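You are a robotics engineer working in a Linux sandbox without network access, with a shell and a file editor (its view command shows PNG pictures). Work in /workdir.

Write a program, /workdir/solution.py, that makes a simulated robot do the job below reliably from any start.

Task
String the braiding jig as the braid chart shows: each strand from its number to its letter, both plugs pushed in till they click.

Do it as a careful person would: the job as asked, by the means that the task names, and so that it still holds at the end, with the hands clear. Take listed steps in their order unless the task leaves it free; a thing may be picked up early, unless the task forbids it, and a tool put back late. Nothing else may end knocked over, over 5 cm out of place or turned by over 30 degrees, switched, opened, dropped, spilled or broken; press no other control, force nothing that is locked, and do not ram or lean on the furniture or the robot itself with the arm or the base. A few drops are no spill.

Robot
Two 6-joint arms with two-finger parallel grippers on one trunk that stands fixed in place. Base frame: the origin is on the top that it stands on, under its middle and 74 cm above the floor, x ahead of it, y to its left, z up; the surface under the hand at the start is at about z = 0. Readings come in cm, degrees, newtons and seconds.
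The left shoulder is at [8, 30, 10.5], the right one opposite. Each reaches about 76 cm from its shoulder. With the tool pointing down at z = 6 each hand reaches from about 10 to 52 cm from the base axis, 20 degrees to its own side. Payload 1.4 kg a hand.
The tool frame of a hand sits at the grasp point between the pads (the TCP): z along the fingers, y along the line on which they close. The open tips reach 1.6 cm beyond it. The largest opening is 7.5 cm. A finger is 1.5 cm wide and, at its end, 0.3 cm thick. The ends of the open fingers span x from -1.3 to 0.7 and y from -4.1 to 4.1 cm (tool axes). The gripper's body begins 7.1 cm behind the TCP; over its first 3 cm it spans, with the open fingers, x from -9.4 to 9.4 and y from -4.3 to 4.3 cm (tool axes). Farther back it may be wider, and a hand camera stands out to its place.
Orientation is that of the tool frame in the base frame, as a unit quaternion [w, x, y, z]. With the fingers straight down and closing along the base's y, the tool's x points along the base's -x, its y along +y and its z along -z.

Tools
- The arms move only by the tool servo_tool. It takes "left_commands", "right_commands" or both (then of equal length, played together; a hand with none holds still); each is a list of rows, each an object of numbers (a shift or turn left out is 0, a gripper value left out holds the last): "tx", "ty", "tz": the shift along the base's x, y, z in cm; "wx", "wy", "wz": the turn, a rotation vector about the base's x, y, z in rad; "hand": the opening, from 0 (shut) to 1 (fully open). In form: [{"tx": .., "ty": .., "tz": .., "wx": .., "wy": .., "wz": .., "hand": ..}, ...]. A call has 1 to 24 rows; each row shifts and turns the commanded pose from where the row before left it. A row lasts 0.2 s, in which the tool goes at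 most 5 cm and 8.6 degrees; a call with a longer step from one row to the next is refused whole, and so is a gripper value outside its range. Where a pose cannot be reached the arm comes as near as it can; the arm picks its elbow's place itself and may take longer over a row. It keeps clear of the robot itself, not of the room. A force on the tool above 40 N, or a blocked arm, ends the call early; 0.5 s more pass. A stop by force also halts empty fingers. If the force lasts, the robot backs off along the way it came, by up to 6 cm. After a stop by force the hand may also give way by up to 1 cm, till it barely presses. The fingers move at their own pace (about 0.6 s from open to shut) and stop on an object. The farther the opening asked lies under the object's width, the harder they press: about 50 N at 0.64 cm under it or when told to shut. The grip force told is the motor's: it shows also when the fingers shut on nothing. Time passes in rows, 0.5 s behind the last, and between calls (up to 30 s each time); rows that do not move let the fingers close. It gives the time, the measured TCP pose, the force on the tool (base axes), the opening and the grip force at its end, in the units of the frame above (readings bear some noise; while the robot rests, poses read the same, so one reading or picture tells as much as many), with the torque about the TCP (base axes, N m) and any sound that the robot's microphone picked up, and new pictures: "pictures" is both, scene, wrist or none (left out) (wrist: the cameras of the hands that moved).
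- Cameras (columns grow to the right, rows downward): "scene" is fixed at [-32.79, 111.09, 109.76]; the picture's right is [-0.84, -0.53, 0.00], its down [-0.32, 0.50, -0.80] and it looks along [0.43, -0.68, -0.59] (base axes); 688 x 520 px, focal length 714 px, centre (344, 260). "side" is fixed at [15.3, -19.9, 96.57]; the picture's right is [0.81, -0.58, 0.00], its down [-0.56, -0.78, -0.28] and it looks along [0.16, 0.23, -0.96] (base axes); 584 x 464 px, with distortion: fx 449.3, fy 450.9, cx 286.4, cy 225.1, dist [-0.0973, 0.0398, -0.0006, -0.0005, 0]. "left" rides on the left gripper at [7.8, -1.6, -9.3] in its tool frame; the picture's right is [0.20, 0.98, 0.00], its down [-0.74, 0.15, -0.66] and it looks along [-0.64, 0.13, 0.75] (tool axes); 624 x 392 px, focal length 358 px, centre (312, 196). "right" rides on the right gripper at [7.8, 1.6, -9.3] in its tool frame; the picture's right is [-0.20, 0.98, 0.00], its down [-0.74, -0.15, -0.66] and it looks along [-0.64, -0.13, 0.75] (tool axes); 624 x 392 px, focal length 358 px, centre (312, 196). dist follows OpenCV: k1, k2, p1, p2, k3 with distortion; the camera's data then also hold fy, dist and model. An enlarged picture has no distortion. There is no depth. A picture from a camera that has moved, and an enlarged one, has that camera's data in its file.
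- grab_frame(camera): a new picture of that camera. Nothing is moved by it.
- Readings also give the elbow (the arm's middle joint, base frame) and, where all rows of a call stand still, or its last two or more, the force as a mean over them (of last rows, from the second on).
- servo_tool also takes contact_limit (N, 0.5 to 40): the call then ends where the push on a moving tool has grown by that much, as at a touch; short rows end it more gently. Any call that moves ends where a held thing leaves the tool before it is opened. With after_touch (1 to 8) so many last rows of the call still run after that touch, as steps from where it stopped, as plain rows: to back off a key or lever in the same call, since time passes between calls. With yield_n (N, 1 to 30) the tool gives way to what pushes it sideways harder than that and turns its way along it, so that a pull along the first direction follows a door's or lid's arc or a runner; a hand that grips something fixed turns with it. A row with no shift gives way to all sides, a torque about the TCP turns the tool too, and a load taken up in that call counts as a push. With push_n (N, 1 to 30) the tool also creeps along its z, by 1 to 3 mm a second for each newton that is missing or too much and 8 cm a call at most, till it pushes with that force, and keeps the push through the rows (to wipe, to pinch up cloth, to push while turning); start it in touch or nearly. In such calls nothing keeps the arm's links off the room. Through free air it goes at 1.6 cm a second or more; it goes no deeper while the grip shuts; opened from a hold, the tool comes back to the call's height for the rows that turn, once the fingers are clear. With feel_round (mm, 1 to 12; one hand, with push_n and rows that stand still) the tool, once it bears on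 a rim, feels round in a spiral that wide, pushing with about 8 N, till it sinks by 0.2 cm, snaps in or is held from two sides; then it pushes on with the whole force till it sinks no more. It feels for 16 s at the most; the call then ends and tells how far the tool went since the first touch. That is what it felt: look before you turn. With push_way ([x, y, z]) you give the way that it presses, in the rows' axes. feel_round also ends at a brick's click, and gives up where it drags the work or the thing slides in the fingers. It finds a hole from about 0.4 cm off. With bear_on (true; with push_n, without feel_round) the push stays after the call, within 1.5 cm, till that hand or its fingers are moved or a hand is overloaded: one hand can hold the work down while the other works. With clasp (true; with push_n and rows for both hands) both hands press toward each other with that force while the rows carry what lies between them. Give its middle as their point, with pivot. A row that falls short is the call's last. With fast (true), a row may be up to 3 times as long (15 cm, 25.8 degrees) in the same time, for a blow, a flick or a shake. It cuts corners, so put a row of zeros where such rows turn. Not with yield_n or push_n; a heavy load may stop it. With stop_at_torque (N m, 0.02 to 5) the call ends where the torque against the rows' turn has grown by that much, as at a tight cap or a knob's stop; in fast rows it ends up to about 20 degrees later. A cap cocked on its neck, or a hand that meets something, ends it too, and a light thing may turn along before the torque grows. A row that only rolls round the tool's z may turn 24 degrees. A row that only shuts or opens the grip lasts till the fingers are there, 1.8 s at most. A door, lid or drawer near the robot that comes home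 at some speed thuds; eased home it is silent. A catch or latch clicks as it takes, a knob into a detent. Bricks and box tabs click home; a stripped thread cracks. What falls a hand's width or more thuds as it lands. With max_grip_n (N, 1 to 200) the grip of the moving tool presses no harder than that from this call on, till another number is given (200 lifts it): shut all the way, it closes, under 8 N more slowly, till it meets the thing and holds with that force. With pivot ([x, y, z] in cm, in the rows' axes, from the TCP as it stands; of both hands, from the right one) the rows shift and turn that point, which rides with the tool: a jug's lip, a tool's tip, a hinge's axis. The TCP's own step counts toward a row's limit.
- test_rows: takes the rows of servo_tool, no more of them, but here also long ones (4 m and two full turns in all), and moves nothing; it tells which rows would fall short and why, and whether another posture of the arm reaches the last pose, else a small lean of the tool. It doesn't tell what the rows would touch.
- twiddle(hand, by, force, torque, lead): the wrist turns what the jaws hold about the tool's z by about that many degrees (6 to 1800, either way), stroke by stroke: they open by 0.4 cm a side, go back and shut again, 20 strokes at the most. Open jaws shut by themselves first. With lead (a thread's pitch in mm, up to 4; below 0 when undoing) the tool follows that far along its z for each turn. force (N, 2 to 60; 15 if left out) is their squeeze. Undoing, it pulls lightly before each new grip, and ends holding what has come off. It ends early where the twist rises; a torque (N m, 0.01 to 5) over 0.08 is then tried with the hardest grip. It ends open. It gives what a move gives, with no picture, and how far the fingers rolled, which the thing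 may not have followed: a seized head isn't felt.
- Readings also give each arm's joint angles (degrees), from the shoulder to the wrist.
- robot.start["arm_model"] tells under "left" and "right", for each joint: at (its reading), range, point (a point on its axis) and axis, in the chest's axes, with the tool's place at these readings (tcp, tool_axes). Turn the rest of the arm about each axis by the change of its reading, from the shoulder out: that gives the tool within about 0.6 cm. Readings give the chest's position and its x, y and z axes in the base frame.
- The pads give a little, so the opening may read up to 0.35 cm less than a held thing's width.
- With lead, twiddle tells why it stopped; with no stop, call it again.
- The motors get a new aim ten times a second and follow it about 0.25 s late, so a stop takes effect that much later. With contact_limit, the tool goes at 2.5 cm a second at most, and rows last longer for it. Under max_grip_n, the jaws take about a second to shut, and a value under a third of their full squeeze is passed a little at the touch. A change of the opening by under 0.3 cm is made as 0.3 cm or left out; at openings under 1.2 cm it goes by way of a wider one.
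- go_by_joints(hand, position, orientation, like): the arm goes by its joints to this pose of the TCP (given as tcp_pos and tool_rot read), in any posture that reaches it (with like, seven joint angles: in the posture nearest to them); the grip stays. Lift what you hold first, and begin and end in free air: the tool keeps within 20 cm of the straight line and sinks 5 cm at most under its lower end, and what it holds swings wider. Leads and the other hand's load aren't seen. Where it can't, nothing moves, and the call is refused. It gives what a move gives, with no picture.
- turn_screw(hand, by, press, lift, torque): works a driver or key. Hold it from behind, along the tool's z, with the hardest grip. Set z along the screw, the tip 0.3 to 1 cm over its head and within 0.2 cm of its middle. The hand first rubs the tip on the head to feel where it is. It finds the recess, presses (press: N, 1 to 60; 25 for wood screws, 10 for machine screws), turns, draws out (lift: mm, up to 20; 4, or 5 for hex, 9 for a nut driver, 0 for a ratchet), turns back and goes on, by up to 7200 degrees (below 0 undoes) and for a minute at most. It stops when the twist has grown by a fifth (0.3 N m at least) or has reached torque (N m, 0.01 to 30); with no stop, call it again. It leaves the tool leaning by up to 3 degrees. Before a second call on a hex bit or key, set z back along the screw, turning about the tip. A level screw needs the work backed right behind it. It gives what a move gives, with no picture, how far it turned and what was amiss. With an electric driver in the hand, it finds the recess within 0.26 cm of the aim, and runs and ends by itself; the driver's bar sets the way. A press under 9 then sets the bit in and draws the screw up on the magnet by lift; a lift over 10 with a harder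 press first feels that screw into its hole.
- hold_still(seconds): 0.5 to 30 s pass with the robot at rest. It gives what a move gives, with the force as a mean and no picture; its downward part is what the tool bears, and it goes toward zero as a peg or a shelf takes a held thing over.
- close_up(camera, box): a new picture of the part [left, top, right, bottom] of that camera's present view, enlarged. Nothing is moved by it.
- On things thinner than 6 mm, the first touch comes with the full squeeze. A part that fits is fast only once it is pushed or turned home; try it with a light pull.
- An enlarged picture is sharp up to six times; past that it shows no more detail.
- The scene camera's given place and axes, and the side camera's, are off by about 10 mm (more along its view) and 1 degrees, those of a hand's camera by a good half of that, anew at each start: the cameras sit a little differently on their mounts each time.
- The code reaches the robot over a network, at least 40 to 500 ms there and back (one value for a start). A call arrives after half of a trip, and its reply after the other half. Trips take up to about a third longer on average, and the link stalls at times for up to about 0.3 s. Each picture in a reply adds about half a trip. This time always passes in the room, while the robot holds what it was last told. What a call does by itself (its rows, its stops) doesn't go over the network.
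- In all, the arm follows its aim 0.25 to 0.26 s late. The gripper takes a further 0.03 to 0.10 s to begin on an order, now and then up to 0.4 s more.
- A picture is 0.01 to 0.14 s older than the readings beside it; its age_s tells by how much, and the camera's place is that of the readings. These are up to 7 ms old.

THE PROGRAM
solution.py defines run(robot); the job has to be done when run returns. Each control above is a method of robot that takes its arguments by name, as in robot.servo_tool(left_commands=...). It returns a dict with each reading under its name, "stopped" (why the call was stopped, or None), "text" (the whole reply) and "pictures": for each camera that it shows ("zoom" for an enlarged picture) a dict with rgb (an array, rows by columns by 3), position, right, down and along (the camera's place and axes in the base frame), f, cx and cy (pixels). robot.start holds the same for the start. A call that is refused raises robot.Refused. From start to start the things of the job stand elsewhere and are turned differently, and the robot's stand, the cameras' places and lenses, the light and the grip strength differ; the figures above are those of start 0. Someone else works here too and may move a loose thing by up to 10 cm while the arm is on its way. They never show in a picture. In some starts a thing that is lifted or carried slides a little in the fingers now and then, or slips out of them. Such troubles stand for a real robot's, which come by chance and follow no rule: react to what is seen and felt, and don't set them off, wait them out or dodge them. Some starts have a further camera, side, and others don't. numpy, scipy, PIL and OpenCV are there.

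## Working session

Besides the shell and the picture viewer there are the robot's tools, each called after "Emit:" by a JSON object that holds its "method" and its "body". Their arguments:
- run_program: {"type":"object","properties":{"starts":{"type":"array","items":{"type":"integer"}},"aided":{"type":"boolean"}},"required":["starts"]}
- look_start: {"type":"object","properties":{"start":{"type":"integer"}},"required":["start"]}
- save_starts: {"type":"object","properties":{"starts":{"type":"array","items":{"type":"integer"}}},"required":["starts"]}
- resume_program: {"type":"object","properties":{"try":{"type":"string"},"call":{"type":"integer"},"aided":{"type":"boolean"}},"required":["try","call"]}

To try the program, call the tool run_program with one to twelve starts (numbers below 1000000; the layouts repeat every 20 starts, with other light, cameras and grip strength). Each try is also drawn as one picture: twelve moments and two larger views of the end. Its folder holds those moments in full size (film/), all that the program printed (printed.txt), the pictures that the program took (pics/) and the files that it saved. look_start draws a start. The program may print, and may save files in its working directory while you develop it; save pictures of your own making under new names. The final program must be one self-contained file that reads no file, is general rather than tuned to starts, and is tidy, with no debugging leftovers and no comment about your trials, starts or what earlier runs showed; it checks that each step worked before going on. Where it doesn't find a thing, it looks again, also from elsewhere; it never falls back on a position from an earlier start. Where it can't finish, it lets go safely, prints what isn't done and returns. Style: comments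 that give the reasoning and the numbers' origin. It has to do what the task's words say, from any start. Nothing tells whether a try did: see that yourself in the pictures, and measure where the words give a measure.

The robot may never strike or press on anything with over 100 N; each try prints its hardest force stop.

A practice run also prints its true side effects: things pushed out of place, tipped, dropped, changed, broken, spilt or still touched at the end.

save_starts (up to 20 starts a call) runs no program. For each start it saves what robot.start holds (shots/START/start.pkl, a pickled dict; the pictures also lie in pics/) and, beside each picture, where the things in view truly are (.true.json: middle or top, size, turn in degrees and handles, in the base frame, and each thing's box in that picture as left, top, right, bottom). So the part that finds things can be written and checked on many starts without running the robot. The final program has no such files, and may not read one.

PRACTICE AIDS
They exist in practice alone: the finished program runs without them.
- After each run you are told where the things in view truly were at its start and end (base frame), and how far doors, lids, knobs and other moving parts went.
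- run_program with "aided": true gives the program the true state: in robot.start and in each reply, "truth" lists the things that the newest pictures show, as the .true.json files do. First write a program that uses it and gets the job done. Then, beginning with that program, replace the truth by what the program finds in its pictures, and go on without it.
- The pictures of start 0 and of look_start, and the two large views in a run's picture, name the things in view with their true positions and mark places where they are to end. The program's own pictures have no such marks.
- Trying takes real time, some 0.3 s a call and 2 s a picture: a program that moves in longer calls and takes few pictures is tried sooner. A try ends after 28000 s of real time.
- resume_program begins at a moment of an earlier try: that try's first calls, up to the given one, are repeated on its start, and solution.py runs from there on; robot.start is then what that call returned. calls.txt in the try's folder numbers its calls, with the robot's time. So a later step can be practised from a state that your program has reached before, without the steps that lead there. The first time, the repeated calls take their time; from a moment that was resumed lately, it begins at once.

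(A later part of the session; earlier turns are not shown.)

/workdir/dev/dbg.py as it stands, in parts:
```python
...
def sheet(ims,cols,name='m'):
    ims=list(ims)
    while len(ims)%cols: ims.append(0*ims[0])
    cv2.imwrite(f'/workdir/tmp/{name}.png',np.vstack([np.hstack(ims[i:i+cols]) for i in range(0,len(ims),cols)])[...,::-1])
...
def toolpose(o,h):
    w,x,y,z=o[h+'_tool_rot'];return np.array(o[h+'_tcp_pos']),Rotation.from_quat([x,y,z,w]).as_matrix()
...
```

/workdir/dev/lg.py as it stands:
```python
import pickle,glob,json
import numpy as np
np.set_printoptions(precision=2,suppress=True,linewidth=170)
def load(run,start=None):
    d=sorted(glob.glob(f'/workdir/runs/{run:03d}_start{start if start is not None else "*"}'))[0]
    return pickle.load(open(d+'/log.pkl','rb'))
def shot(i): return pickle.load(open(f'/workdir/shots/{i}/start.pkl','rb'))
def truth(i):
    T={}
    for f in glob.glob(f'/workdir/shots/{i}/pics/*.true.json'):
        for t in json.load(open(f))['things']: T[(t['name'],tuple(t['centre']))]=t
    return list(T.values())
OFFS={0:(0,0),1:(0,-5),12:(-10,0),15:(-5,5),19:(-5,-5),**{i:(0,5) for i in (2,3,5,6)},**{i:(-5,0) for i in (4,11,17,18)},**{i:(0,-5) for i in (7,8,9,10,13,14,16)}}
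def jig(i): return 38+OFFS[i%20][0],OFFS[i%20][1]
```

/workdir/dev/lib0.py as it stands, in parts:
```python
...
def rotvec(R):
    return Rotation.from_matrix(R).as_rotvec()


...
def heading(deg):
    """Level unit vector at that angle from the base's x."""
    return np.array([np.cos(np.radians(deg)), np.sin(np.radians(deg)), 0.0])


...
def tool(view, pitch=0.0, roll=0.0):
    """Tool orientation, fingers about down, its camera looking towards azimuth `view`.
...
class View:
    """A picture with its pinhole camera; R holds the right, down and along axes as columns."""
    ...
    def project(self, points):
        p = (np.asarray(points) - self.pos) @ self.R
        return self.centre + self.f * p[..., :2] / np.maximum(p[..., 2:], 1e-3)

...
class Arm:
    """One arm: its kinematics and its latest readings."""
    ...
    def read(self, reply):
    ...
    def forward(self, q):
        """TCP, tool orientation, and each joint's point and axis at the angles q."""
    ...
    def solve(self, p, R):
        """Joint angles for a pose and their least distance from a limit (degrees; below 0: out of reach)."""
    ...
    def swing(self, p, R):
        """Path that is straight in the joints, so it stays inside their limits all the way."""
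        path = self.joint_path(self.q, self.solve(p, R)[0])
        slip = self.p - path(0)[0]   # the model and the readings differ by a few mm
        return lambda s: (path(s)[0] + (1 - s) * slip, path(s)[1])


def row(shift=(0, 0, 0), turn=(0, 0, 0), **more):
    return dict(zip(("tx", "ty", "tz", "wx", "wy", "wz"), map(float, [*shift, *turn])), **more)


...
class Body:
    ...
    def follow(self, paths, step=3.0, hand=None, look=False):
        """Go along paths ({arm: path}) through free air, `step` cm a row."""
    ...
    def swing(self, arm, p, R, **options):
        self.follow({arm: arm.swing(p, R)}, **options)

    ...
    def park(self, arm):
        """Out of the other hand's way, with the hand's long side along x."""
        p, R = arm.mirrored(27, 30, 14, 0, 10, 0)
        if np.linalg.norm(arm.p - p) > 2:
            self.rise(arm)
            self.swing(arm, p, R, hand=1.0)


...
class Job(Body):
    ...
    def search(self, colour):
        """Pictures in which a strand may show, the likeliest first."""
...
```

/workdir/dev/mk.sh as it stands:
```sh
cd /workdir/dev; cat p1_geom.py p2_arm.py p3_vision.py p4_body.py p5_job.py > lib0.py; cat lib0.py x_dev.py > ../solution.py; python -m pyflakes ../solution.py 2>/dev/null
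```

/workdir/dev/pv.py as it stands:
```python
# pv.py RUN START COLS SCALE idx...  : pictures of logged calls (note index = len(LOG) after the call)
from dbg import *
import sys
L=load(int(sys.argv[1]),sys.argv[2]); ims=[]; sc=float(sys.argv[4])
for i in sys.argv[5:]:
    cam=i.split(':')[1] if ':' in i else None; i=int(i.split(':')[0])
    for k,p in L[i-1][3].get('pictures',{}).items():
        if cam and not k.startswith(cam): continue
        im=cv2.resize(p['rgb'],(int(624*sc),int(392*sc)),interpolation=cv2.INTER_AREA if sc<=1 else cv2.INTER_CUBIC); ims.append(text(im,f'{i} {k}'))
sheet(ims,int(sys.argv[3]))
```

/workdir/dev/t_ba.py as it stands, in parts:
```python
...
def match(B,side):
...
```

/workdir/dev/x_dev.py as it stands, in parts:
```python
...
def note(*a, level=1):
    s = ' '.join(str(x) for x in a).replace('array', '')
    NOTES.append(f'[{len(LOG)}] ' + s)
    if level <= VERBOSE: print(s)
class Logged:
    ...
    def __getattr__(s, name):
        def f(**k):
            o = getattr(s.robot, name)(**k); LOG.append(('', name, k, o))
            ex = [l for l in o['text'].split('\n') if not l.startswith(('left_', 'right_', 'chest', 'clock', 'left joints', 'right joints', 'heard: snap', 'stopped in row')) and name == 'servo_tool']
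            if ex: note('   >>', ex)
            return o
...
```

View /workdir/tmp/m.png

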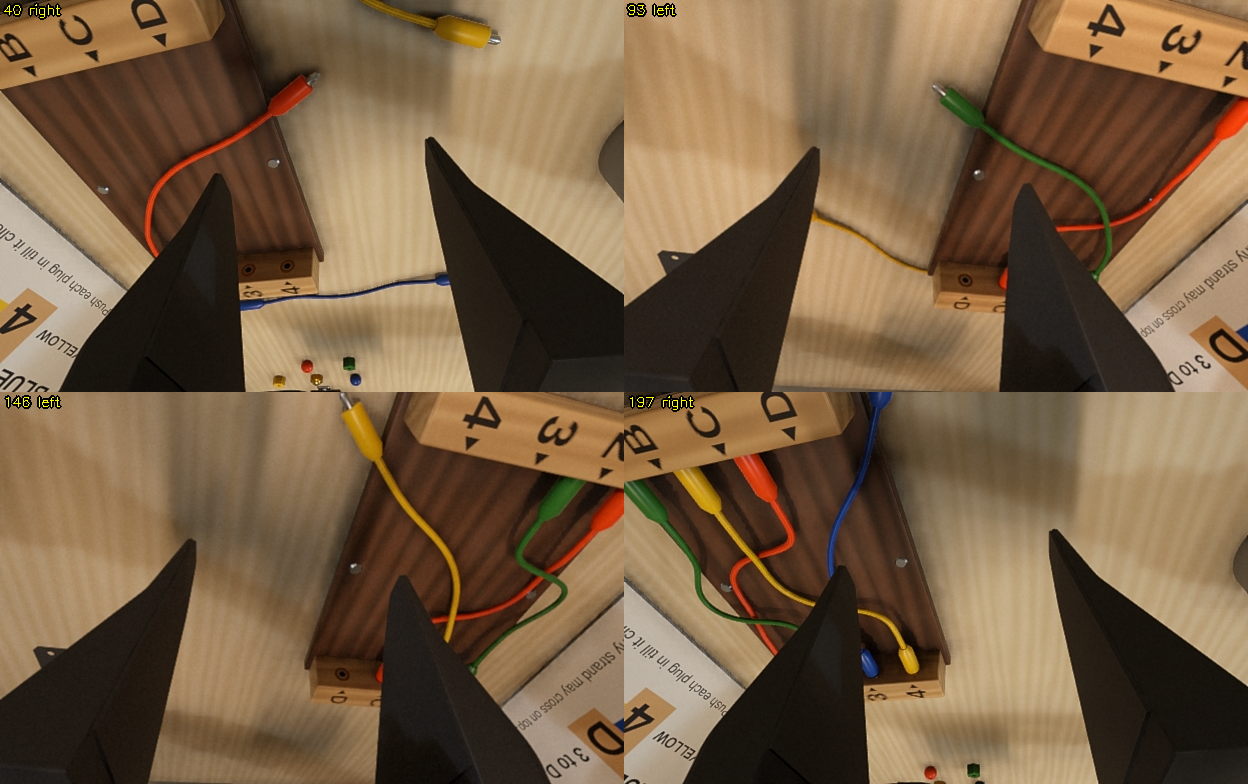

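```bash
cd /workdir/dev; cat > t_tail.py <<'EOF'
from lg import *
import sys,re
for run,st in [(13,11),(16,10),(16,3),(16,8),(16,12),(16,0)]:
    L=load(run,st); N=open(glob.glob(f'/workdir/runs/{run:03d}_start{st}/notes.txt')[0]).read().split('\n')
    xc,yc=jig(st); m=np.array([xc-.5,yc+.5,0])
    print('##',run,st)
    E=[(int(re.match(r'\[(\d+)\]',l)[1]),l.split()[2]) for l in N if ' == ' in l]
    done=set()
    for (i,c),(j,c2) in zip(E,E[1:]):
        if c!=c2 or c in done or j-i<15: continue
        done.add(c); out=[]
        for k in range(i+10,j+8):
            o=L[k][3]
            T=[t for t in o.get('truth',[]) if t['name']==c+' cord plug' and t['centre'][2]<2.5]
            if T and 'pictures' in o and o['pictures']:
                s='(%.1f,%.1f)%d'%(*(np.array(T[0]['centre'])-m)[:2],T[0]['yaw'])
                if not out or out[-1].split(':')[1]!=s: out.append('%.0f:%s'%(o.get('clock',0),s))
        print(c,' '.join(out[:6]))
EOF
python t_tail.py
```

```text
## 13 11
## 16 10
orange 63:(-10.8,-8.6)127 0:(-11.0,-8.1)114 69:(-11.0,-8.2)118 90:(-11.0,-5.4)113
green 158:(-10.8,8.1)52 0:(-11.0,7.5)69 164:(-11.0,7.7)64 187:(-11.0,5.4)66
yellow 256:(-11.6,8.8)52 0:(-11.2,9.7)68 262:(-11.1,9.9)62 284:(-10.7,10.2)48
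blue 350:(-10.3,-12.0)144 0:(-12.0,-12.2)124 356:(-11.5,-12.7)135 376:(-10.7,-12.8)149
## 16 3
green 70:(-10.8,7.3)50 0:(-11.0,6.7)68 77:(-11.0,6.8)65 100:(-11.0,5.7)63
yellow 176:(-11.7,9.0)50 0:(-12.1,8.6)68 183:(-12.0,8.9)62 206:(-11.3,9.3)48
blue 309:(-10.4,23.5)-108 0:(-10.3,23.7)-110
orange 495:(-13.1,-2.0)103 0:(-11.2,-1.6)83 502:(-11.2,-1.7)88 525:(-11.2,-2.1)98
## 16 8
orange 61:(-10.8,-8.2)130 0:(-11.0,-7.7)114 67:(-11.0,-7.8)118 88:(-11.0,-5.2)113
green 154:(-12.4,2.9)66 0:(-11.1,2.7)80 160:(-11.1,2.9)78 0:(-11.1,2.5)88 182:(-11.1,2.7)84 0:(-11.1,2.7)83
blue 459:(-14.2,-7.6)120 0:(-15.2,-8.6)103 464:(-14.7,-9.9)116 485:(-13.4,-10.6)133
## 16 12
orange 66:(-10.8,-8.5)131 0:(-11.0,-8.0)117 72:(-11.0,-8.1)120 92:(-11.0,-5.4)116
green 172:(-10.8,7.9)50 0:(-11.1,7.1)69 179:(-11.0,7.4)62 0:(-10.9,7.4)60 195:(-11.0,7.4)60 0:(-11.0,7.4)62
blue 339:(-10.3,-12.5)152 0:(-11.9,-13.6)136 345:(-11.7,-13.8)139 367:(-10.4,-12.8)147
## 16 0
orange 62:(-10.8,-8.1)128 0:(-11.0,-7.7)115 68:(-11.0,-7.8)118 90:(-11.0,-5.5)114
green 176:(-6.5,-15.6)66
yellow 435:(-11.3,9.8)50 0:(-11.2,9.2)71 440:(-11.1,9.5)62 461:(-10.7,9.9)48
blue 542:(-12.9,-9.2)138 0:(-12.7,-11.7)122 548:(-12.4,-12.2)128 571:(-11.2,-12.5)146
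```

```bash
cd /workdir/dev; python - <<'EOF'
import re
s=open('x_dev.py').read()
s=s.replace("'heard: snap', 'stopped in row'))","'heard: snap', 'stopped in row')) and 'stops so far' not in l and 'hardest press' not in l")
open('x_dev.py','w').write(s)
EOF
cat > e10.py <<'EOF'
def run(robot):
    robot=Logged(robot); j=Job(robot); l,r=j.arms
    j.follow({l:l.swing(np.array([33,20,13.]),tool(-90,45)), r:r.swing(np.array([33,-14,12.]),tool(0))},hand=1.0,look=True)
    for view,hand in ((0,1),(90,1),(90,.35),(45,.35),(0,.35)):
        j.swing(r,np.array([33,-14,12.]),tool(view),hand=hand)
        v=View(robot.grab_frame(camera='left')['pictures']['left'])
        c=v.project(r.p+[0,0,4]); h=np.array([156,98])*.85
        robot.close_up(camera='left',box=[int(a) for a in np.r_[c-h,c+h]])
        note(view,hand,r.p,r.width)
EOF
cat lib0.py e10.py x_dev.py > ../solution.py
```

```text
(no output)
```

Emit:
{"method": "run_program", "body": {"starts": [11], "aided": true}}

```text
start 11: the program ran to its end; ended at 18 s after 16 calls; force stops 0; side effects: none; picture: runs/017_start11/film.png
truly, at the start (base frame, cm): orange strand middle [23.5, 19.0, 0.4]; orange cord plug middle [11.0, 17.3, 0.7], turned -85.0 degrees; orange cord plug middle [36.0, 19.6, 0.7], turned -85.0 degrees; green strand middle [20.3, -13.1, 0.4]; green cord plug middle [8.0, -10.3, 0.7], turned -100.0 degrees; green cord plug middle [32.8, -14.7, 0.7], turned -100.0 degrees; blue strand middle [31.9, 27.5, 0.4]; blue cord plug middle [19.4, 27.1, 0.7], turned -91.0 degrees; blue cord plug middle [44.5, 26.7, 0.7], turned -91.0 degrees; yellow strand middle [30.8, -19.5, 0.4]; yellow cord plug middle [18.3, -21.4, 0.7], turned -79.0 degrees; yellow cord plug middle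 [43.0, -16.6, 0.7], turned -79.0 degrees; round bead middle [32.5, 43.5, 0.9], turned -73.0 degrees; hex bead middle [39.5, 50.5, 0.8], turned -39.0 degrees; braid chart middle [58.8, 2.2, 13.3], turned -89.0 degrees; bead leaflet middle [58.9, 61.5, 13.3], turned -90.0 degrees
truly, at the end (base frame, cm): orange strand middle [23.5, 19.0, 0.4]; orange cord plug middle [11.0, 17.3, 0.7], turned -85.0 degrees; orange cord plug middle [36.0, 19.6, 0.7], turned -85.0 degrees; green strand middle [20.3, -13.1, 0.4]; green cord plug middle [8.0, -10.3, 0.7], turned -100.0 degrees; green cord plug middle [32.8, -14.7, 0.7], turned -100.0 degrees; blue strand middle [31.9, 27.5, 0.4]; blue cord plug middle [19.4, 27.1, 0.7], turned -91.0 degrees; blue cord plug middle [44.5, 26.7, 0.7], turned -91.0 degrees; yellow strand middle [30.8, -19.5, 0.4]; yellow cord plug middle [18.3, -21.4, 0.7], turned -79.0 degrees; yellow cord plug middle [43.0, -16.6, 0.7], turned -79.0 degrees; round bead middle [32.5, 43.5, 0.9], turned -73.0 degrees; hex bead middle [25.5, 43.5, 0.8], turned -5.0 degrees; braid chart middle [58.8, 2.2, 13.3], turned -89.0 degrees
```

```bash
cd /workdir/dev; cat > t_fing.py <<'EOF'
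from dbg import *
L=load(17,11); ims=[]; last=None
for e in L:
    o=e[3]
    if 'right_tcp_pos' in o: last=o
    if e[1]=='close_up':
        v=View(o['pictures']['zoom']); p,R=toolpose(last,'right')
        im=v.rgb.copy(); im=(255*(im/255.)**.5).astype(np.uint8); ims.append(im)
        print(v.f/np.linalg.norm(v.pos-p), (v.pos-p)@R, last['right_gripper_width'])
sheet(ims,2)
EOF
python t_fing.py
```

```text
18.167271504654554 [ 1.31 46.13 -2.33] 7.5
18.198939524161766 [-46.03   2.02  -2.14] 7.5
18.10894132533462 [-46.31   1.12  -2.3 ] 2.6
18.065369843386055 [-31.34  34.27  -2.28] 2.6
18.359264514529368 [ 1.31 45.82 -2.18] 2.6
```

View /workdir/tmp/m.png

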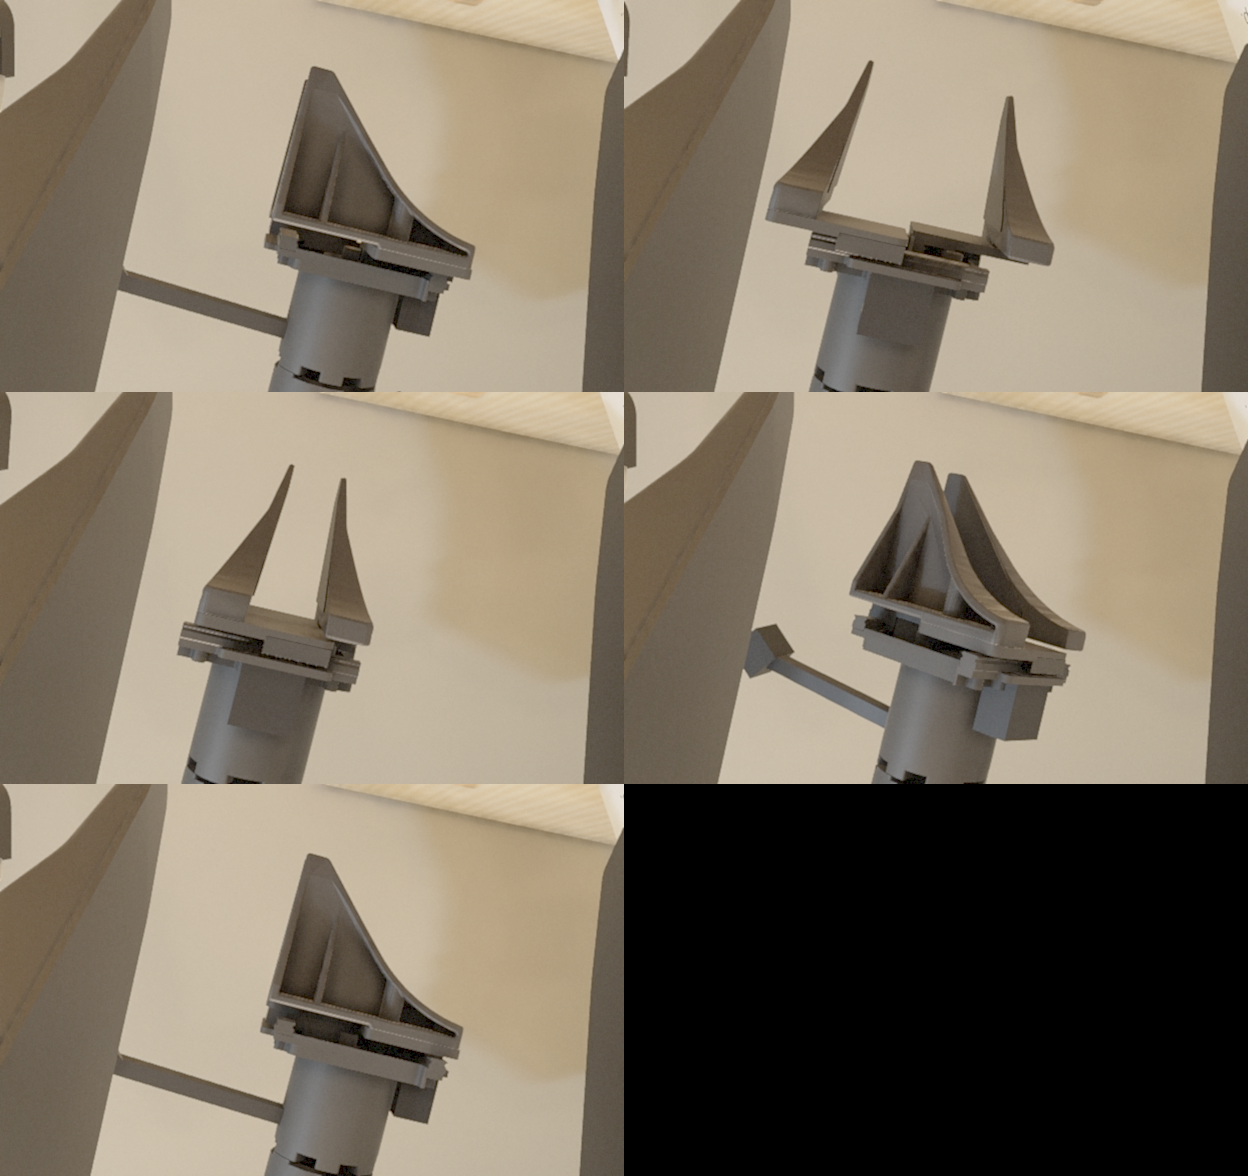

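```bash
cd /workdir/runs; f(){ awk -v a=$2 -v b=$3 '{match($0,/^\[([0-9]+)\]/); n=substr($0,2,RLENGTH-2)+0; if(n>=a&&n<=b)print}' 016_start$1/notes.txt | grep -v "stops so far\|hardest press" | cut -c1-${4:-150}; }; echo "--8 green"; f 8 61 89 | grep -v " to \[" ; echo "--8 yellow"; f 8 191 194 260 | head -8; echo "--12 green"; f 12 66 91 200| grep -v " to \["; echo "--3 blue";  f 3 112 131 220 | grep -E "==|first|SETB|hover|touch|>>|\[13[01]\]|\[129\]"
```

```text
--8 green
[63] == green 33 right True 0 -12 [ 15.75 -25.7   -0.21] [-21.94 -20.83  -0.21] 153
[64] first look [(([-1.68, -0.53,  0.78]), 23)]
[65] test every row is in reach
[67] hover 3 0.8 [-1.38  0.41  7.65] [0.86 0.06 0.5 ] [ 14.01 -25.77  -2.88]
[69] hover 1.8 0.82 [-0.87 -0.04  4.76] [ 0.89 -0.    0.46] [ 13.94 -25.88  -1.8 ]
[70] touch True [-1.22  0.02  5.  ] [ 0.88 -0.01  0.48] [-2.58  0.03  4.26] [1.5 0.6 0.1]
[71] width 1.18
[77] rail (8, ([ 38.5 , -16.91,   3.88]), ([-3.26, -0.62, -1.84]))
[80] held 0.95 [ 0.02 -0.34  3.28] [0.87 0.01 0.49]
[81] rail (3, ([ 38.19, -16.39,   3.91]), ([-3.31, -0.65, -1.87]))
[82]  gap 0.1 [-0.04  0.35 -0.22]
[83]   push 6 [ 0.01 -0.57  0.18] [ 0.73 -1.16  0.31] [-0.43, 10.38, -0.06] None
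[84]   push 12 [ 0.08 -0.69  0.26] [ 0.45 -0.11 -0.05] [-2.42, 12.95, -1.87] None
[85]   push 16 [ 0.12 -0.78  0.36] [ 0.05  0.3  -0.16] [-2.13, 16.45, -1.46] None
[86]   push 19 [ 0.16 -0.9   0.41] [ 0.04 -0.01 -0.07] [1.14, 22.52, 0.4] None
[87]   push 22 [ 0.2  -0.91  0.45] [ 0.45 -0.68  0.12] [-0.56, 24.63, 0.13] None
[89]   push -1 [ 0.02  1.96 -0.08] [ 0.22 -0.39  0.49] [-1.37, -2.07, -0.23] None
--8 yellow
[191]    l to [39.06  5.94 12.5 ] err [-0.12 -0.01 -0.15] [ 0.18  0.01 -0.06]
[191] == yellow 29 right True -30 0 [ 12.86 -31.2    0.69] [-24.8  -26.86   0.69] -170
[192]    l to [26.98 30.   14.  ] err [ 0.21 -0.07  0.44] [ 1.43 -0.2   0.7 ]
[193]    >> ["right hand out of reach, approached as far as the arm can: row 6 (row 6: the arm would meet the robot's body; short by 0.9 cm and 2.0 degrees)"]
[193]    r to [ 14.86 -30.86  10.47] err [0.65 0.05 0.2 ] [ 0.58 -1.42  0.18]
[193] first look [(([ 0.81,  2.19, -0.14]), 347), (([25.94,  0.9 , -0.03]), 167)]
[194] test right hand would fall short: row 1 (row 1: the arm would meet the robot's body; short by 9.3 cm and 21.0 degrees; no clear posture reaches the last pose from here; it does with the tool turned by [-13
[194] SETBACK the yellow plug is out of reach
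--12 green
[68] == green 33 right True 0 -12 [ 13.09 -23.51   0.5 ] [-14.81 -22.76   0.5 ] 157
[69] first look [(([-0.2 , -0.31, -0.09]), 4), (([24.34, -9.89,  0.2 ]), -177)]
[70] test right hand would fall short: row 1 (row 1: the arm would meet the robot's body; short by 8.3 cm and 6.0 degrees; another posture of the arm reaches the last pose)
[71] test every row is in reach
[73] hover 3 0.9 [1.17 0.9  4.49] [0.88 0.02 0.48] [ 12.73 -22.49   1.14]
[75] hover 1.8 1.0 [-0.25  0.25  3.05] [ 0.87 -0.01  0.49] [ 12.82 -22.56   0.79]
[76] touch True [0.36 0.27 2.39] [ 0.87 -0.    0.5 ] [-0.98  0.27  1.62] [ 0.  -0.3 -0.1]
[77] width 1.18
[83] rail (7, ([ 29.09, -11.89,   4.4 ]), ([-4.21, -1.37, -0.15]))
[86] held 0.91 [-0.4  -0.18  3.02] [ 0.85 -0.    0.52]
[87] rail (5, ([ 28.9 , -11.61,   4.43]), ([-4.04, -1.19, -0.21]))
[88]  gap 0.1 [ 0.1   0.23 -0.02]
[89]   push 6 [ 0.13 -0.25  0.14] [ 2.22 -1.65  0.07] [-1.35, 10.04, -0.02] None
[90]    >> ['right hand out of reach, approached as far as the arm can: row 5 (row 5: joint 4 at its end (1 is at the shoulder); short by 0.5 cm and 2.0 degrees)']
[90]   push 12 [ 0.15 -0.37  0.22] [ 1.67 -1.18  0.3 ] None None
[91]    >> ['right hand out of reach, approached as far as the arm can: row 3 (row 3: joint 4 at its end (1 is at the shoulder); short by 0.7 cm and 0.0 degrees)']
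[91]   push -1 [-0.01  0.07  0.01] [-1.1   0.73  0.09] None None
--3 blue
[115] == blue 23 left True 0 0 [26.48 29.63  0.6 ] [-10.95  24.47   0.6 ] 165
[116] first look [(([26.51, -8.64,  0.07]), -185)]
[116] SETBACK the blue plug is not where it was seen
[119] == blue 35 left True 0 0 [28.78 29.49  0.64] [-8.64 24.34  0.64] 164
[121] first look [(([23.84, -8.8 , -0.  ]), -184)]
[121] SETBACK the blue plug is not where it was seen
[125] == blue 36 left True 0 0 [29.13 30.06  0.3 ] [-8.29 24.9   0.3 ] 136
[127] first look [(([-2.31, -0.29,  0.36]), 28), (([23.76, -9.54,  0.31]), -157)]
[129]    l to [28.32 29.35  4.6 ] err [-0.47  0.05 -0.34] [-0.43  1.1  -0.1 ]
[130] hover 3 0.77 [-2.41  0.39 11.71] [ 0.91 -0.02  0.41] [30.06 29.04 -7.49]
[131]    l to [31.44 28.68 -4.14] err [-2.05  0.4   5.73] [1.53 2.93 0.69]
[131] SETBACK the left hand did not get there: stopped in row 9 (left hand): the force on the tool passed its limit at 41 N (the readings are from after the stop); the commanded pose is now the measured one
```

```bash
cd /workdir/dev; python pv.py 16 3 3 .68 116 121 127 130; cp ../tmp/m.png ../tmp/a.png; python pv.py 16 8 3 .68 64 67 69; python -c "
import cv2,numpy as np
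cv2.imwrite('/workdir/tmp/m.png',np.vstack([cv2.imread('/workdir/tmp/a.png'),cv2.imread('/workdir/tmp/m.png')]))"; grep -h "\[11\]\|\[12\]" ../runs/016_start3/notes.txt | cut -c1-200
```

```text
[11]    r to [36.23 -6.15 12.5 ] err [-0.21 -0.02  0.14] [ 0.59 -0.72  0.65]
[11] rail right [37.74 -5.49  3.56]
[12]    r to [31.9  -9.84 24.  ] err [ 0.03 -0.14  0.19] [ 0.26  0.32 -0.69]
[12] chart {'orange': (0, 2), 'green': (1, 0), 'blue': (2, 3), 'yellow': (3, 1)}
[12] over [[0, 0, 58, 0], [0, 0, 0, 2], [76, 0, 0, 0], [0, 0, 0, 0]]
[12] order ['green', 'yellow', 'blue', 'orange']
[12] == green 20 right True 0 0 [ 16.55 -18.57   0.5 ] [-21.36 -23.73   0.5 ] 171
```

View /workdir/tmp/m.png

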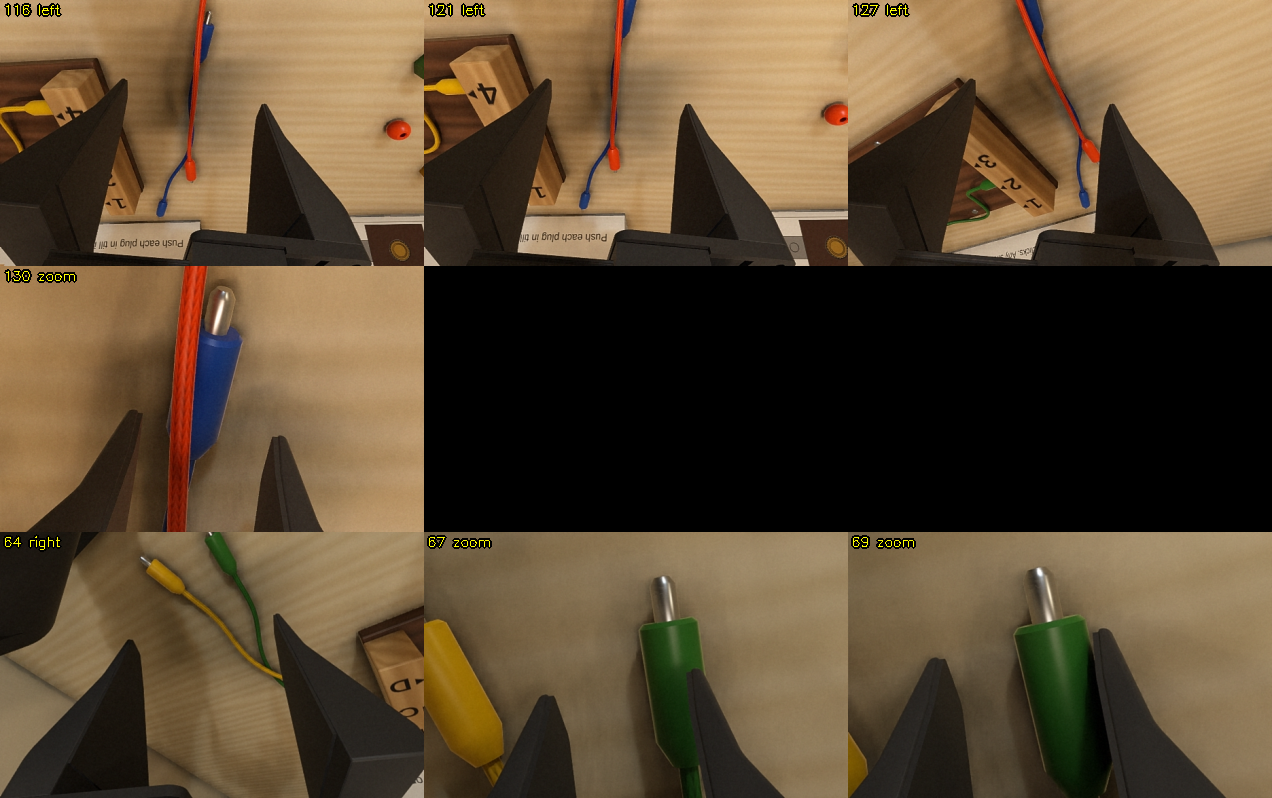

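```bash
cd /workdir/runs; f(){ awk -v a=$2 -v b=$3 '{match($0,/^\[([0-9]+)\]/); n=substr($0,2,RLENGTH-2)+0; if(n>=a&&n<=b)print}' 016_start$1/notes.txt | grep -v "stops so far\|hardest press" | cut -c1-${4:-150}; }; grep -E "==" 016_start12/notes.txt | cut -c1-120 | awk '!s[$3 $5 $6 $7 $8]++'; grep -E "test .*short|>>" 016_start12/notes.txt | grep -v "stops so far\|hardest press" | cut -c1-210 | awk '!s[substr($0,8,90)]++' | head -12; cd ../dev; python - <<'EOF'
from dbg import *
a=Arm(shot(0),'right'); print(a.points,a.axes,np.degrees(a.limits),np.degrees(a.home),a.tcp,sep='\n')
EOF
```

```text
[12] == orange 19 left True 0 0 [14.38 18.8   0.65] [-13.46  19.93   0.65] 171
[43] == orange 28 right True 0 0 [14.66 -8.09  0.46] [-13.26  -7.04   0.46] -153
[68] == green 33 right True 0 -12 [ 13.09 -23.51   0.5 ] [-14.81 -22.76   0.5 ] 157
[124] == green 25 left True 0 0 [14.38  6.74  0.17] [-13.63   7.28   0.17] 163
[154] == yellow 25 right True 0 0 [  3.68 -16.41   0.61] [-24.18 -16.02   0.61] 173
[163] == yellow 39 right True 0 -12 [  5.61 -20.48   0.68] [-22.25 -20.1    0.68] -175
[169] == blue 27 left True 0 0 [ 4.35 12.5   0.63] [-23.5   12.88   0.63] -173
[201] == blue 21 right True 0 0 [ 18.49 -16.01   0.68] [ -9.37 -15.54   0.68] -125
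[238] == green 30 right True 0 0 [13.74 -9.3   0.35] [-14.12  -8.83   0.35] -175
[70] test right hand would fall short: row 1 (row 1: the arm would meet the robot's body; short by 8.3 cm and 6.0 degrees; another posture of the arm reaches the last pose)
[90]    >> ['right hand out of reach, approached as far as the arm can: row 5 (row 5: joint 4 at its end (1 is at the shoulder); short by 0.5 cm and 2.0 degrees)']
[91]    >> ['right hand out of reach, approached as far as the arm can: row 3 (row 3: joint 4 at its end (1 is at the shoulder); short by 0.7 cm and 0.0 degrees)']
[92]    >> ['right hand out of reach, approached as far as the arm can: row 2 (row 2: joint 4 at its end (1 is at the shoulder); short by 0.6 cm and 0.0 degrees)']
[100]    >> ['right hand out of reach, approached as far as the arm can: row 2 (row 2: joint 4 at its end (1 is at the shoulder); short by 0.7 cm and 1.0 degrees)']
[103]    >> ['right hand out of reach, approached as far as the arm can: row 3 (row 3: joint 4 at its end (1 is at the shoulder); short by 0.4 cm and 1.0 degrees)']
[157] test right hand would fall short: row 1 (row 1: the arm would meet the robot's body; short by 6.8 cm and 2.0 degrees; no clear posture reaches the last pose from here)
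[165]    >> ["right hand out of reach, approached as far as the arm can: row 11 (row 11: the arm would meet the robot's body; short by 1.2 cm and 1.0 degrees)"]
[166]    >> ["right hand out of reach, approached as far as the arm can: row 1 (row 1: the arm would meet the robot's body; short by 0.5 cm and 1.0 degrees)"]
[172] test left hand would fall short: row 1 (row 1: the arm would meet the robot's body; short by 2.5 cm and 0.0 degrees; no clear posture reaches the last pose from here; it does with the tool turned by [15.0
[[  6.02 -29.99   6.43]
 [  8.02 -29.97  10.52]
 [ 19.75 -29.87  34.17]
 [ 44.92 -29.65  35.84]
 [ 48.61 -29.63  28.31]
 [ 44.54 -29.62  24.92]]
[[ 0.    0.    1.  ]
 [-0.01  1.    0.  ]
 [-0.01  1.    0.  ]
 [-0.01  1.    0.  ]
 [-1.   -0.01  0.03]
 [-0.03  0.01 -1.  ]]
[[-148.  173.]
 [ -88.  118.]
 [   2.  175.]
 [ -88.   88.]
 [   2.  178.]
 [-118.  118.]]
[ 0.49 26.38 73.59 82.   89.42  0.45]
[ 39.69 -29.5   11.98]
```

```bash
cd /workdir/dev; cat > e11.py <<'EOF'
def run(robot):
    j=Job(robot); l,r=j.arms
    j.park(l); j.swing(r,np.array([26,-22,10.]),tool(20))
    rng=np.random.default_rng(0); out=[]
    for i in range(700):
        pitch=rng.choice([0,0,-15,-30,15]); roll=rng.choice([0,0,0,-12,12]); z=rng.choice([1.6,1.6,5,9,12.5])
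        if i%3:
            b=rng.uniform(-20,95); post=np.array([6,-30,z]); rel=rng.uniform(-110,110) if i%2 else rng.uniform(-60,20); view=b+rel
            p0=post+27*heading(b)
        else:
            b=rng.uniform(-70,20); post=np.array([0,0,z]); p0=post+27*heading(b); view=rng.uniform(-40,140)
        R=tool(view,pitch,roll)
        try: t=robot.test_rows(right_commands=[row(p0-r.p,rotvec(R@r.R.T))]+[row(-heading(b))]*23)['text']
        except robot.Refused as e: t=str(e)
        out.append((p0,b,view,pitch,roll,t))
    pickle.dump(out,open('oracle.pkl','wb'))
EOF
cat lib0.py e11.py x_dev.py > ../solution.py
```

```text
(no output)
```

Emit:
{"method": "run_program", "body": {"starts": [11], "aided": true}}

```text
start 11: the program ran to its end; ended at 154 s after 702 calls; force stops 0; side effects: none; picture: runs/018_start11/film.png
truly, at the start (base frame, cm): orange strand middle [23.5, 19.0, 0.4]; orange cord plug middle [11.0, 17.3, 0.7], turned -85.0 degrees; orange cord plug middle [36.0, 19.6, 0.7], turned -85.0 degrees; green strand middle [20.3, -13.1, 0.4]; green cord plug middle [8.0, -10.3, 0.7], turned -100.0 degrees; green cord plug middle [32.8, -14.7, 0.7], turned -100.0 degrees; blue strand middle [31.9, 27.5, 0.4]; blue cord plug middle [19.4, 27.1, 0.7], turned -91.0 degrees; blue cord plug middle [44.5, 26.7, 0.7], turned -91.0 degrees; yellow strand middle [30.8, -19.5, 0.4]; yellow cord plug middle [18.3, -21.4, 0.7], turned -79.0 degrees; yellow cord plug middle [43.0, -16.6, 0.7], turned -79.0 degrees; round bead middle [32.5, 43.5, 0.9], turned -73.0 degrees; hex bead middle [39.5, 50.5, 0.8], turned -39.0 degrees; braid chart middle [58.8, 2.2, 13.3], turned -89.0 degrees; bead leaflet middle [58.9, 61.5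, 13.3], turned -90.0 degrees
truly, at the end (base frame, cm): orange strand middle [23.5, 19.0, 0.4]; orange cord plug middle [11.0, 17.3, 0.7], turned -85.0 degrees; orange cord plug middle [36.0, 19.6, 0.7], turned -85.0 degrees; green strand middle [20.3, -13.1, 0.4]; green cord plug middle [8.0, -10.3, 0.7], turned -100.0 degrees; green cord plug middle [32.8, -14.7, 0.7], turned -100.0 degrees; blue strand middle [31.9, 27.5, 0.4]; blue cord plug middle [19.4, 27.1, 0.7], turned -91.0 degrees; blue cord plug middle [44.5, 26.7, 0.7], turned -91.0 degrees; yellow strand middle [30.8, -19.5, 0.4]; yellow cord plug middle [18.3, -21.4, 0.7], turned -79.0 degrees; yellow cord plug middle [43.0, -16.6, 0.7], turned -79.0 degrees; hex bead middle [25.5, 43.5, 0.8], turned -5.0 degrees; round bead middle [32.5, 43.5, 0.9], turned -73.0 degrees; hex bead middle [39.5, 50.5, 0.8], turned -39.0 degrees; braid chart middle [58.8, 2.2, 13.3], turned -89.0 degrees
```

```bash
cd /workdir/dev; cat > t_or.py <<'EOF'
from dbg import *
import re,collections
O=pickle.load(open('../runs/018_start11/oracle.pkl','rb')); a=Arm(shot(11),'right')
C=collections.Counter(); D=[]
for p0,b,view,pitch,roll,t in O:
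    m=re.search(r'\(row (\d+): ([^;(]*)',t)
    C[(m[2] if m else t[:30], bool(m) and int(m[1])==1)]+=1
    if m and 'body' in m[2] and int(m[1])>1:
        s=re.search(r'short by ([\d.]+) cm',t); p=p0-heading(b)*(int(m[1])-1-min(float(s[1]),1)); D.append((p,tool(view,pitch,roll),b,view,pitch,roll,np.linalg.norm(p0[:2]-[6,-30])))
if __name__=='__main__':
    print(C); print(O[1][-1][:400]); print(O[3][-1][:400])
    for pitch in (15,0,-15,-30):
      for z in (1.6,5,9,12.5):
        S=sorted((round(v-b),round(float(np.linalg.norm(p[:2]-[6,-30])),1)) for p,R,b,v,pi,ro,r in D if abs(r-27)<.01 and pi==pitch and p[2]==z and ro==0)
        print(pitch,z,' '.join(f'{x}:{y}' for x,y in S[:16]))
EOF
python t_or.py
```

```text
Counter({("the arm would meet the robot's body", False): 488, ("the arm would meet the robot's body", True): 92, ('joint 4 at its end ', True): 70, ('joint 4 at its end ', False): 34, ('every row is in reach', False): 11, ('joint 6 at its end ', False): 4, ('joint 4, 6 at its end ', False): 1})
right hand would fall short: row 21, 22, 23, 24 (row 21: the arm would meet the robot's body; short by 1.3 cm and 0.0 degrees; no clear posture reaches the last pose from here)
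right hand would fall short: row 21, 22, 23, 24 (row 21: the arm would meet the robot's body; short by 0.9 cm and 0.0 degrees; no clear posture reaches the last pose from here)
15 1.6 -69:13.0 -61:13.0 -52:12.4 -52:12.5 -51:12.0 -51:13.0 -50:13.9 -38:10.9 -34:10.6 -23:14.0 -18:15.4 -13:17.0 -2:19.4 13:19.6 46:16.0 47:11.6
15 5 -109:13.5 -78:14.0 -56:12.9 -32:10.5 -32:10.5 -29:10.0 -8:17.4 1:18.8 7:19.0 11:18.9 17:18.6 63:13.7
15 9 -43:10.4 -16:7.4 -7:13.5 11:16.7 14:16.4 102:12.0
15 12.5 -56:9.9 -37:8.4 -33:8.0 -32:8.0 -28:7.6 -25:7.0 -23:7.0 -5:6.8 -4:8.4 0:10.0 15:9.8
0 1.6 -104:13.5 -94:16.6 -92:14.0 -59:12.7 -58:11.7 -50:10.6 -48:10.5 -48:13.4 -46:10.0 -44:10.0 -38:9.0 -33:9.9 -26:11.6 -24:12.0 -22:12.5 -22:12.5
0 5 -94:13.0 -74:13.0 -57:11.9 -54:11.4 -50:11.0 -45:10.0 -31:8.9 -30:8.5 -29:8.5 -25:8.0 -25:10.0 -24:10.0 -21:10.0 -20:10.4 -14:12.0 -6:14.4
0 9 -99:12.0 -81:11.9 -79:11.9 -69:11.6 -58:11.0 -55:11.0 -51:10.6 -45:10.0 -32:8.8 -29:8.7 -22:7.9 -15:7.0 -13:7.9 -12:8.0 -4:10.4 -1:11.0
0 12.5 -85:11.0 -56:10.5 -52:10.4 -49:10.0 -40:9.4 -40:9.5 -39:9.4 -33:8.7 -32:8.7 -29:8.4 -26:8.0 -17:7.4 -16:7.0 -3:7.0 8:8.8 9:8.8
-15 1.6 -83:15.0 -53:8.8 -47:7.8 -47:8.0 -40:8.4 -40:8.8 -39:7.0 -9:12.0 -8:12.5 -7:12.6 -3:13.4 -1:13.6 8:14.0 24:14.0 34:13.8 43:14.0
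-15 5 -60:10.8 -57:10.0 -54:10.0 -36:7.9 -27:9.0 -14:10.7 -11:10.6 -7:11.0 2:12.0 5:12.4 24:12.4 68:11.9
-15 9 -75:11.4 -53:10.4 -40:9.5 -34:9.0 -14:7.0 2:9.8 17:10.0 38:9.4 58:10.6 65:10.9 87:11.5
-15 12.5 -63:10.9 -52:10.5 -50:10.4 -48:10.4 77:10.4
-30 1.6 -109:14.9 -105:12.6 -87:12.0 -61:13.0 -46:6.4 -42:9.4 1:10.5 6:10.9 8:11.0 9:11.0 19:11.0 19:11.9 20:11.6 94:22.6
-30 5 -90:12.5 -45:8.0 -43:9.0 -28:6.8 -21:10.6 -14:11.0 -1:9.4 5:9.9
-30 9 -59:10.6 -51:10.4 46:10.0
-30 12.5 
```

```bash
cd /workdir/dev; cat > t_or2.py <<'EOF'
from t_or import *
def seg(p,a,b):
    t=np.clip((p-a)@(b-a)/((b-a)@(b-a)),0,1); return np.linalg.norm(p-a-t*(b-a))
Q=[a.solve(p,R)[0] for p,R,*_ in D]; PT=[a.forward(q)[2] for q in Q]
def clear(x,i):
    p,R=D[i][:2]; P=PT[i]
    cam=p+R@x[0:3]; heel=p+R@[x[3],0,x[4]]; body=p+R@[0,0,x[5]]; wrist=P[4]
    def mast(h): return np.linalg.norm(h[:2]-x[6:8]-x[8:10]*h[2]/10)
    base=lambda h: seg(h,np.r_[P[0,:2],0],np.r_[P[0,:2],x[10]])
    return np.array([base(cam)-x[11],base(heel)-x[12],base(body)-x[13],seg(cam,P[1],P[2])-x[14],mast(cam)-x[15],mast(heel)-x[16],mast(body)-x[17],mast(wrist)-x[18]])
x=np.array([9,2,-11,-7,-7,-7, 0,0,.7,-.7, 10, 7,7,9,6,6,6,8,7.])
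r=least_squares(lambda x:[clear(x,i).min() for i in range(len(D))],x,loss='cauchy',f_scale=.7,max_nfev=25); x=r.x
print(x); e=np.array([clear(x,i) for i in range(len(D))]); print(np.percentile(e.min(1),[1,5,25,50,75,90,95,99])); print(np.bincount(e.argmin(1)))
for i in np.argsort(-e.min(1))[:16]: print(D[i][0],np.round(D[i][2:6]),e[i])
EOF
python t_or2.py
```

```text
[  7.91   2.03 -13.83  -4.44  -4.39  -8.97  16.1   -3.63  -4.56  -0.45  10.16   8.01  13.86   8.83   7.23 -21.04  -2.65   2.7    4.3 ]
[-2.34 -1.47 -0.48  0.03  0.57  1.62  2.92  3.94]
[  2 188   0 150   0   0 118  30]
[14.23  4.43  1.6 ] [17. 13. 15.  0.] [26.06 23.06 25.57 22.38 31.94 12.75  5.3  10.62]
[6.44 0.91 5.  ] [  8. -16.  15.   0.] [29.72 16.38 22.94 26.37 37.2   7.21  5.4   5.2 ]
[11.39  3.78  1.6 ] [ 18. 112.   0. -12.] [17.32 23.81 24.45 12.18 22.19 14.97  4.68 10.71]
[16.6  -0.39  1.6 ] [ -1. 133. -30.   0.] [22.58 20.77 24.9  10.98 28.5  10.75  4.45 12.13]
[10.22  2.42  5.  ] [ 13.  89.   0. -12.] [17.85 23.17 23.9  10.57 23.83 13.86  4.16 11.13]
[  9.07 -16.65   1.6 ] [ 77.  17. -30. -12.] [11.62  3.9   8.78  8.02 28.28 13.42  7.07  7.31]
[8.8  1.91 1.6 ] [ 12. -36.   0.   0.] [30.61 16.13 23.19 27.53 34.7   6.    3.81  5.07]
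[11.32 -2.05  5.  ] [-10. 108. -30.   0.] [21.62 20.02 23.73  5.93 24.47 11.1   3.74 13.05]
[7.89 1.31 1.6 ] [  9. -30.   0.   0.] [29.54 15.82 22.53 26.62 34.36  6.07  3.69  4.52]
[10.5  -0.05  1.6 ] [ -0.  78. -15.   0.] [19.33 21.83 23.76  9.32 22.12 12.02  3.62 12.56]
[8.62 1.79 9.  ] [12. 24.  0.  0.] [25.35 20.55 23.99 17.81 28.23 10.94  3.57 10.89]
[12.24  2.01  1.6 ] [  9. 128.   0.   0.] [18.82 21.81 23.77 13.65 27.58 12.83  3.49  9.72]
[6.6  2.02 1.6 ] [ 17. -12. -15.   0.] [27.64 17.54 22.81 23.11 31.71  7.78  3.46  6.9 ]
[ 14.21 -16.27   1.6 ] [ 59. 116.  15.   0.] [ 3.97  4.05  6.02  3.4  45.13 12.14 12.06  8.05]
[ 9.5  -0.21  5.  ] [ -1.  59. -15.   0.] [21.18 21.15 23.48 10.13 23.24 11.1   3.38 12.68]
[  9.07 -16.44   5.  ] [ 77.  26. -15.  12.] [ 6.86  3.54  5.78  3.38 35.8  13.49 10.27 11.15]
```

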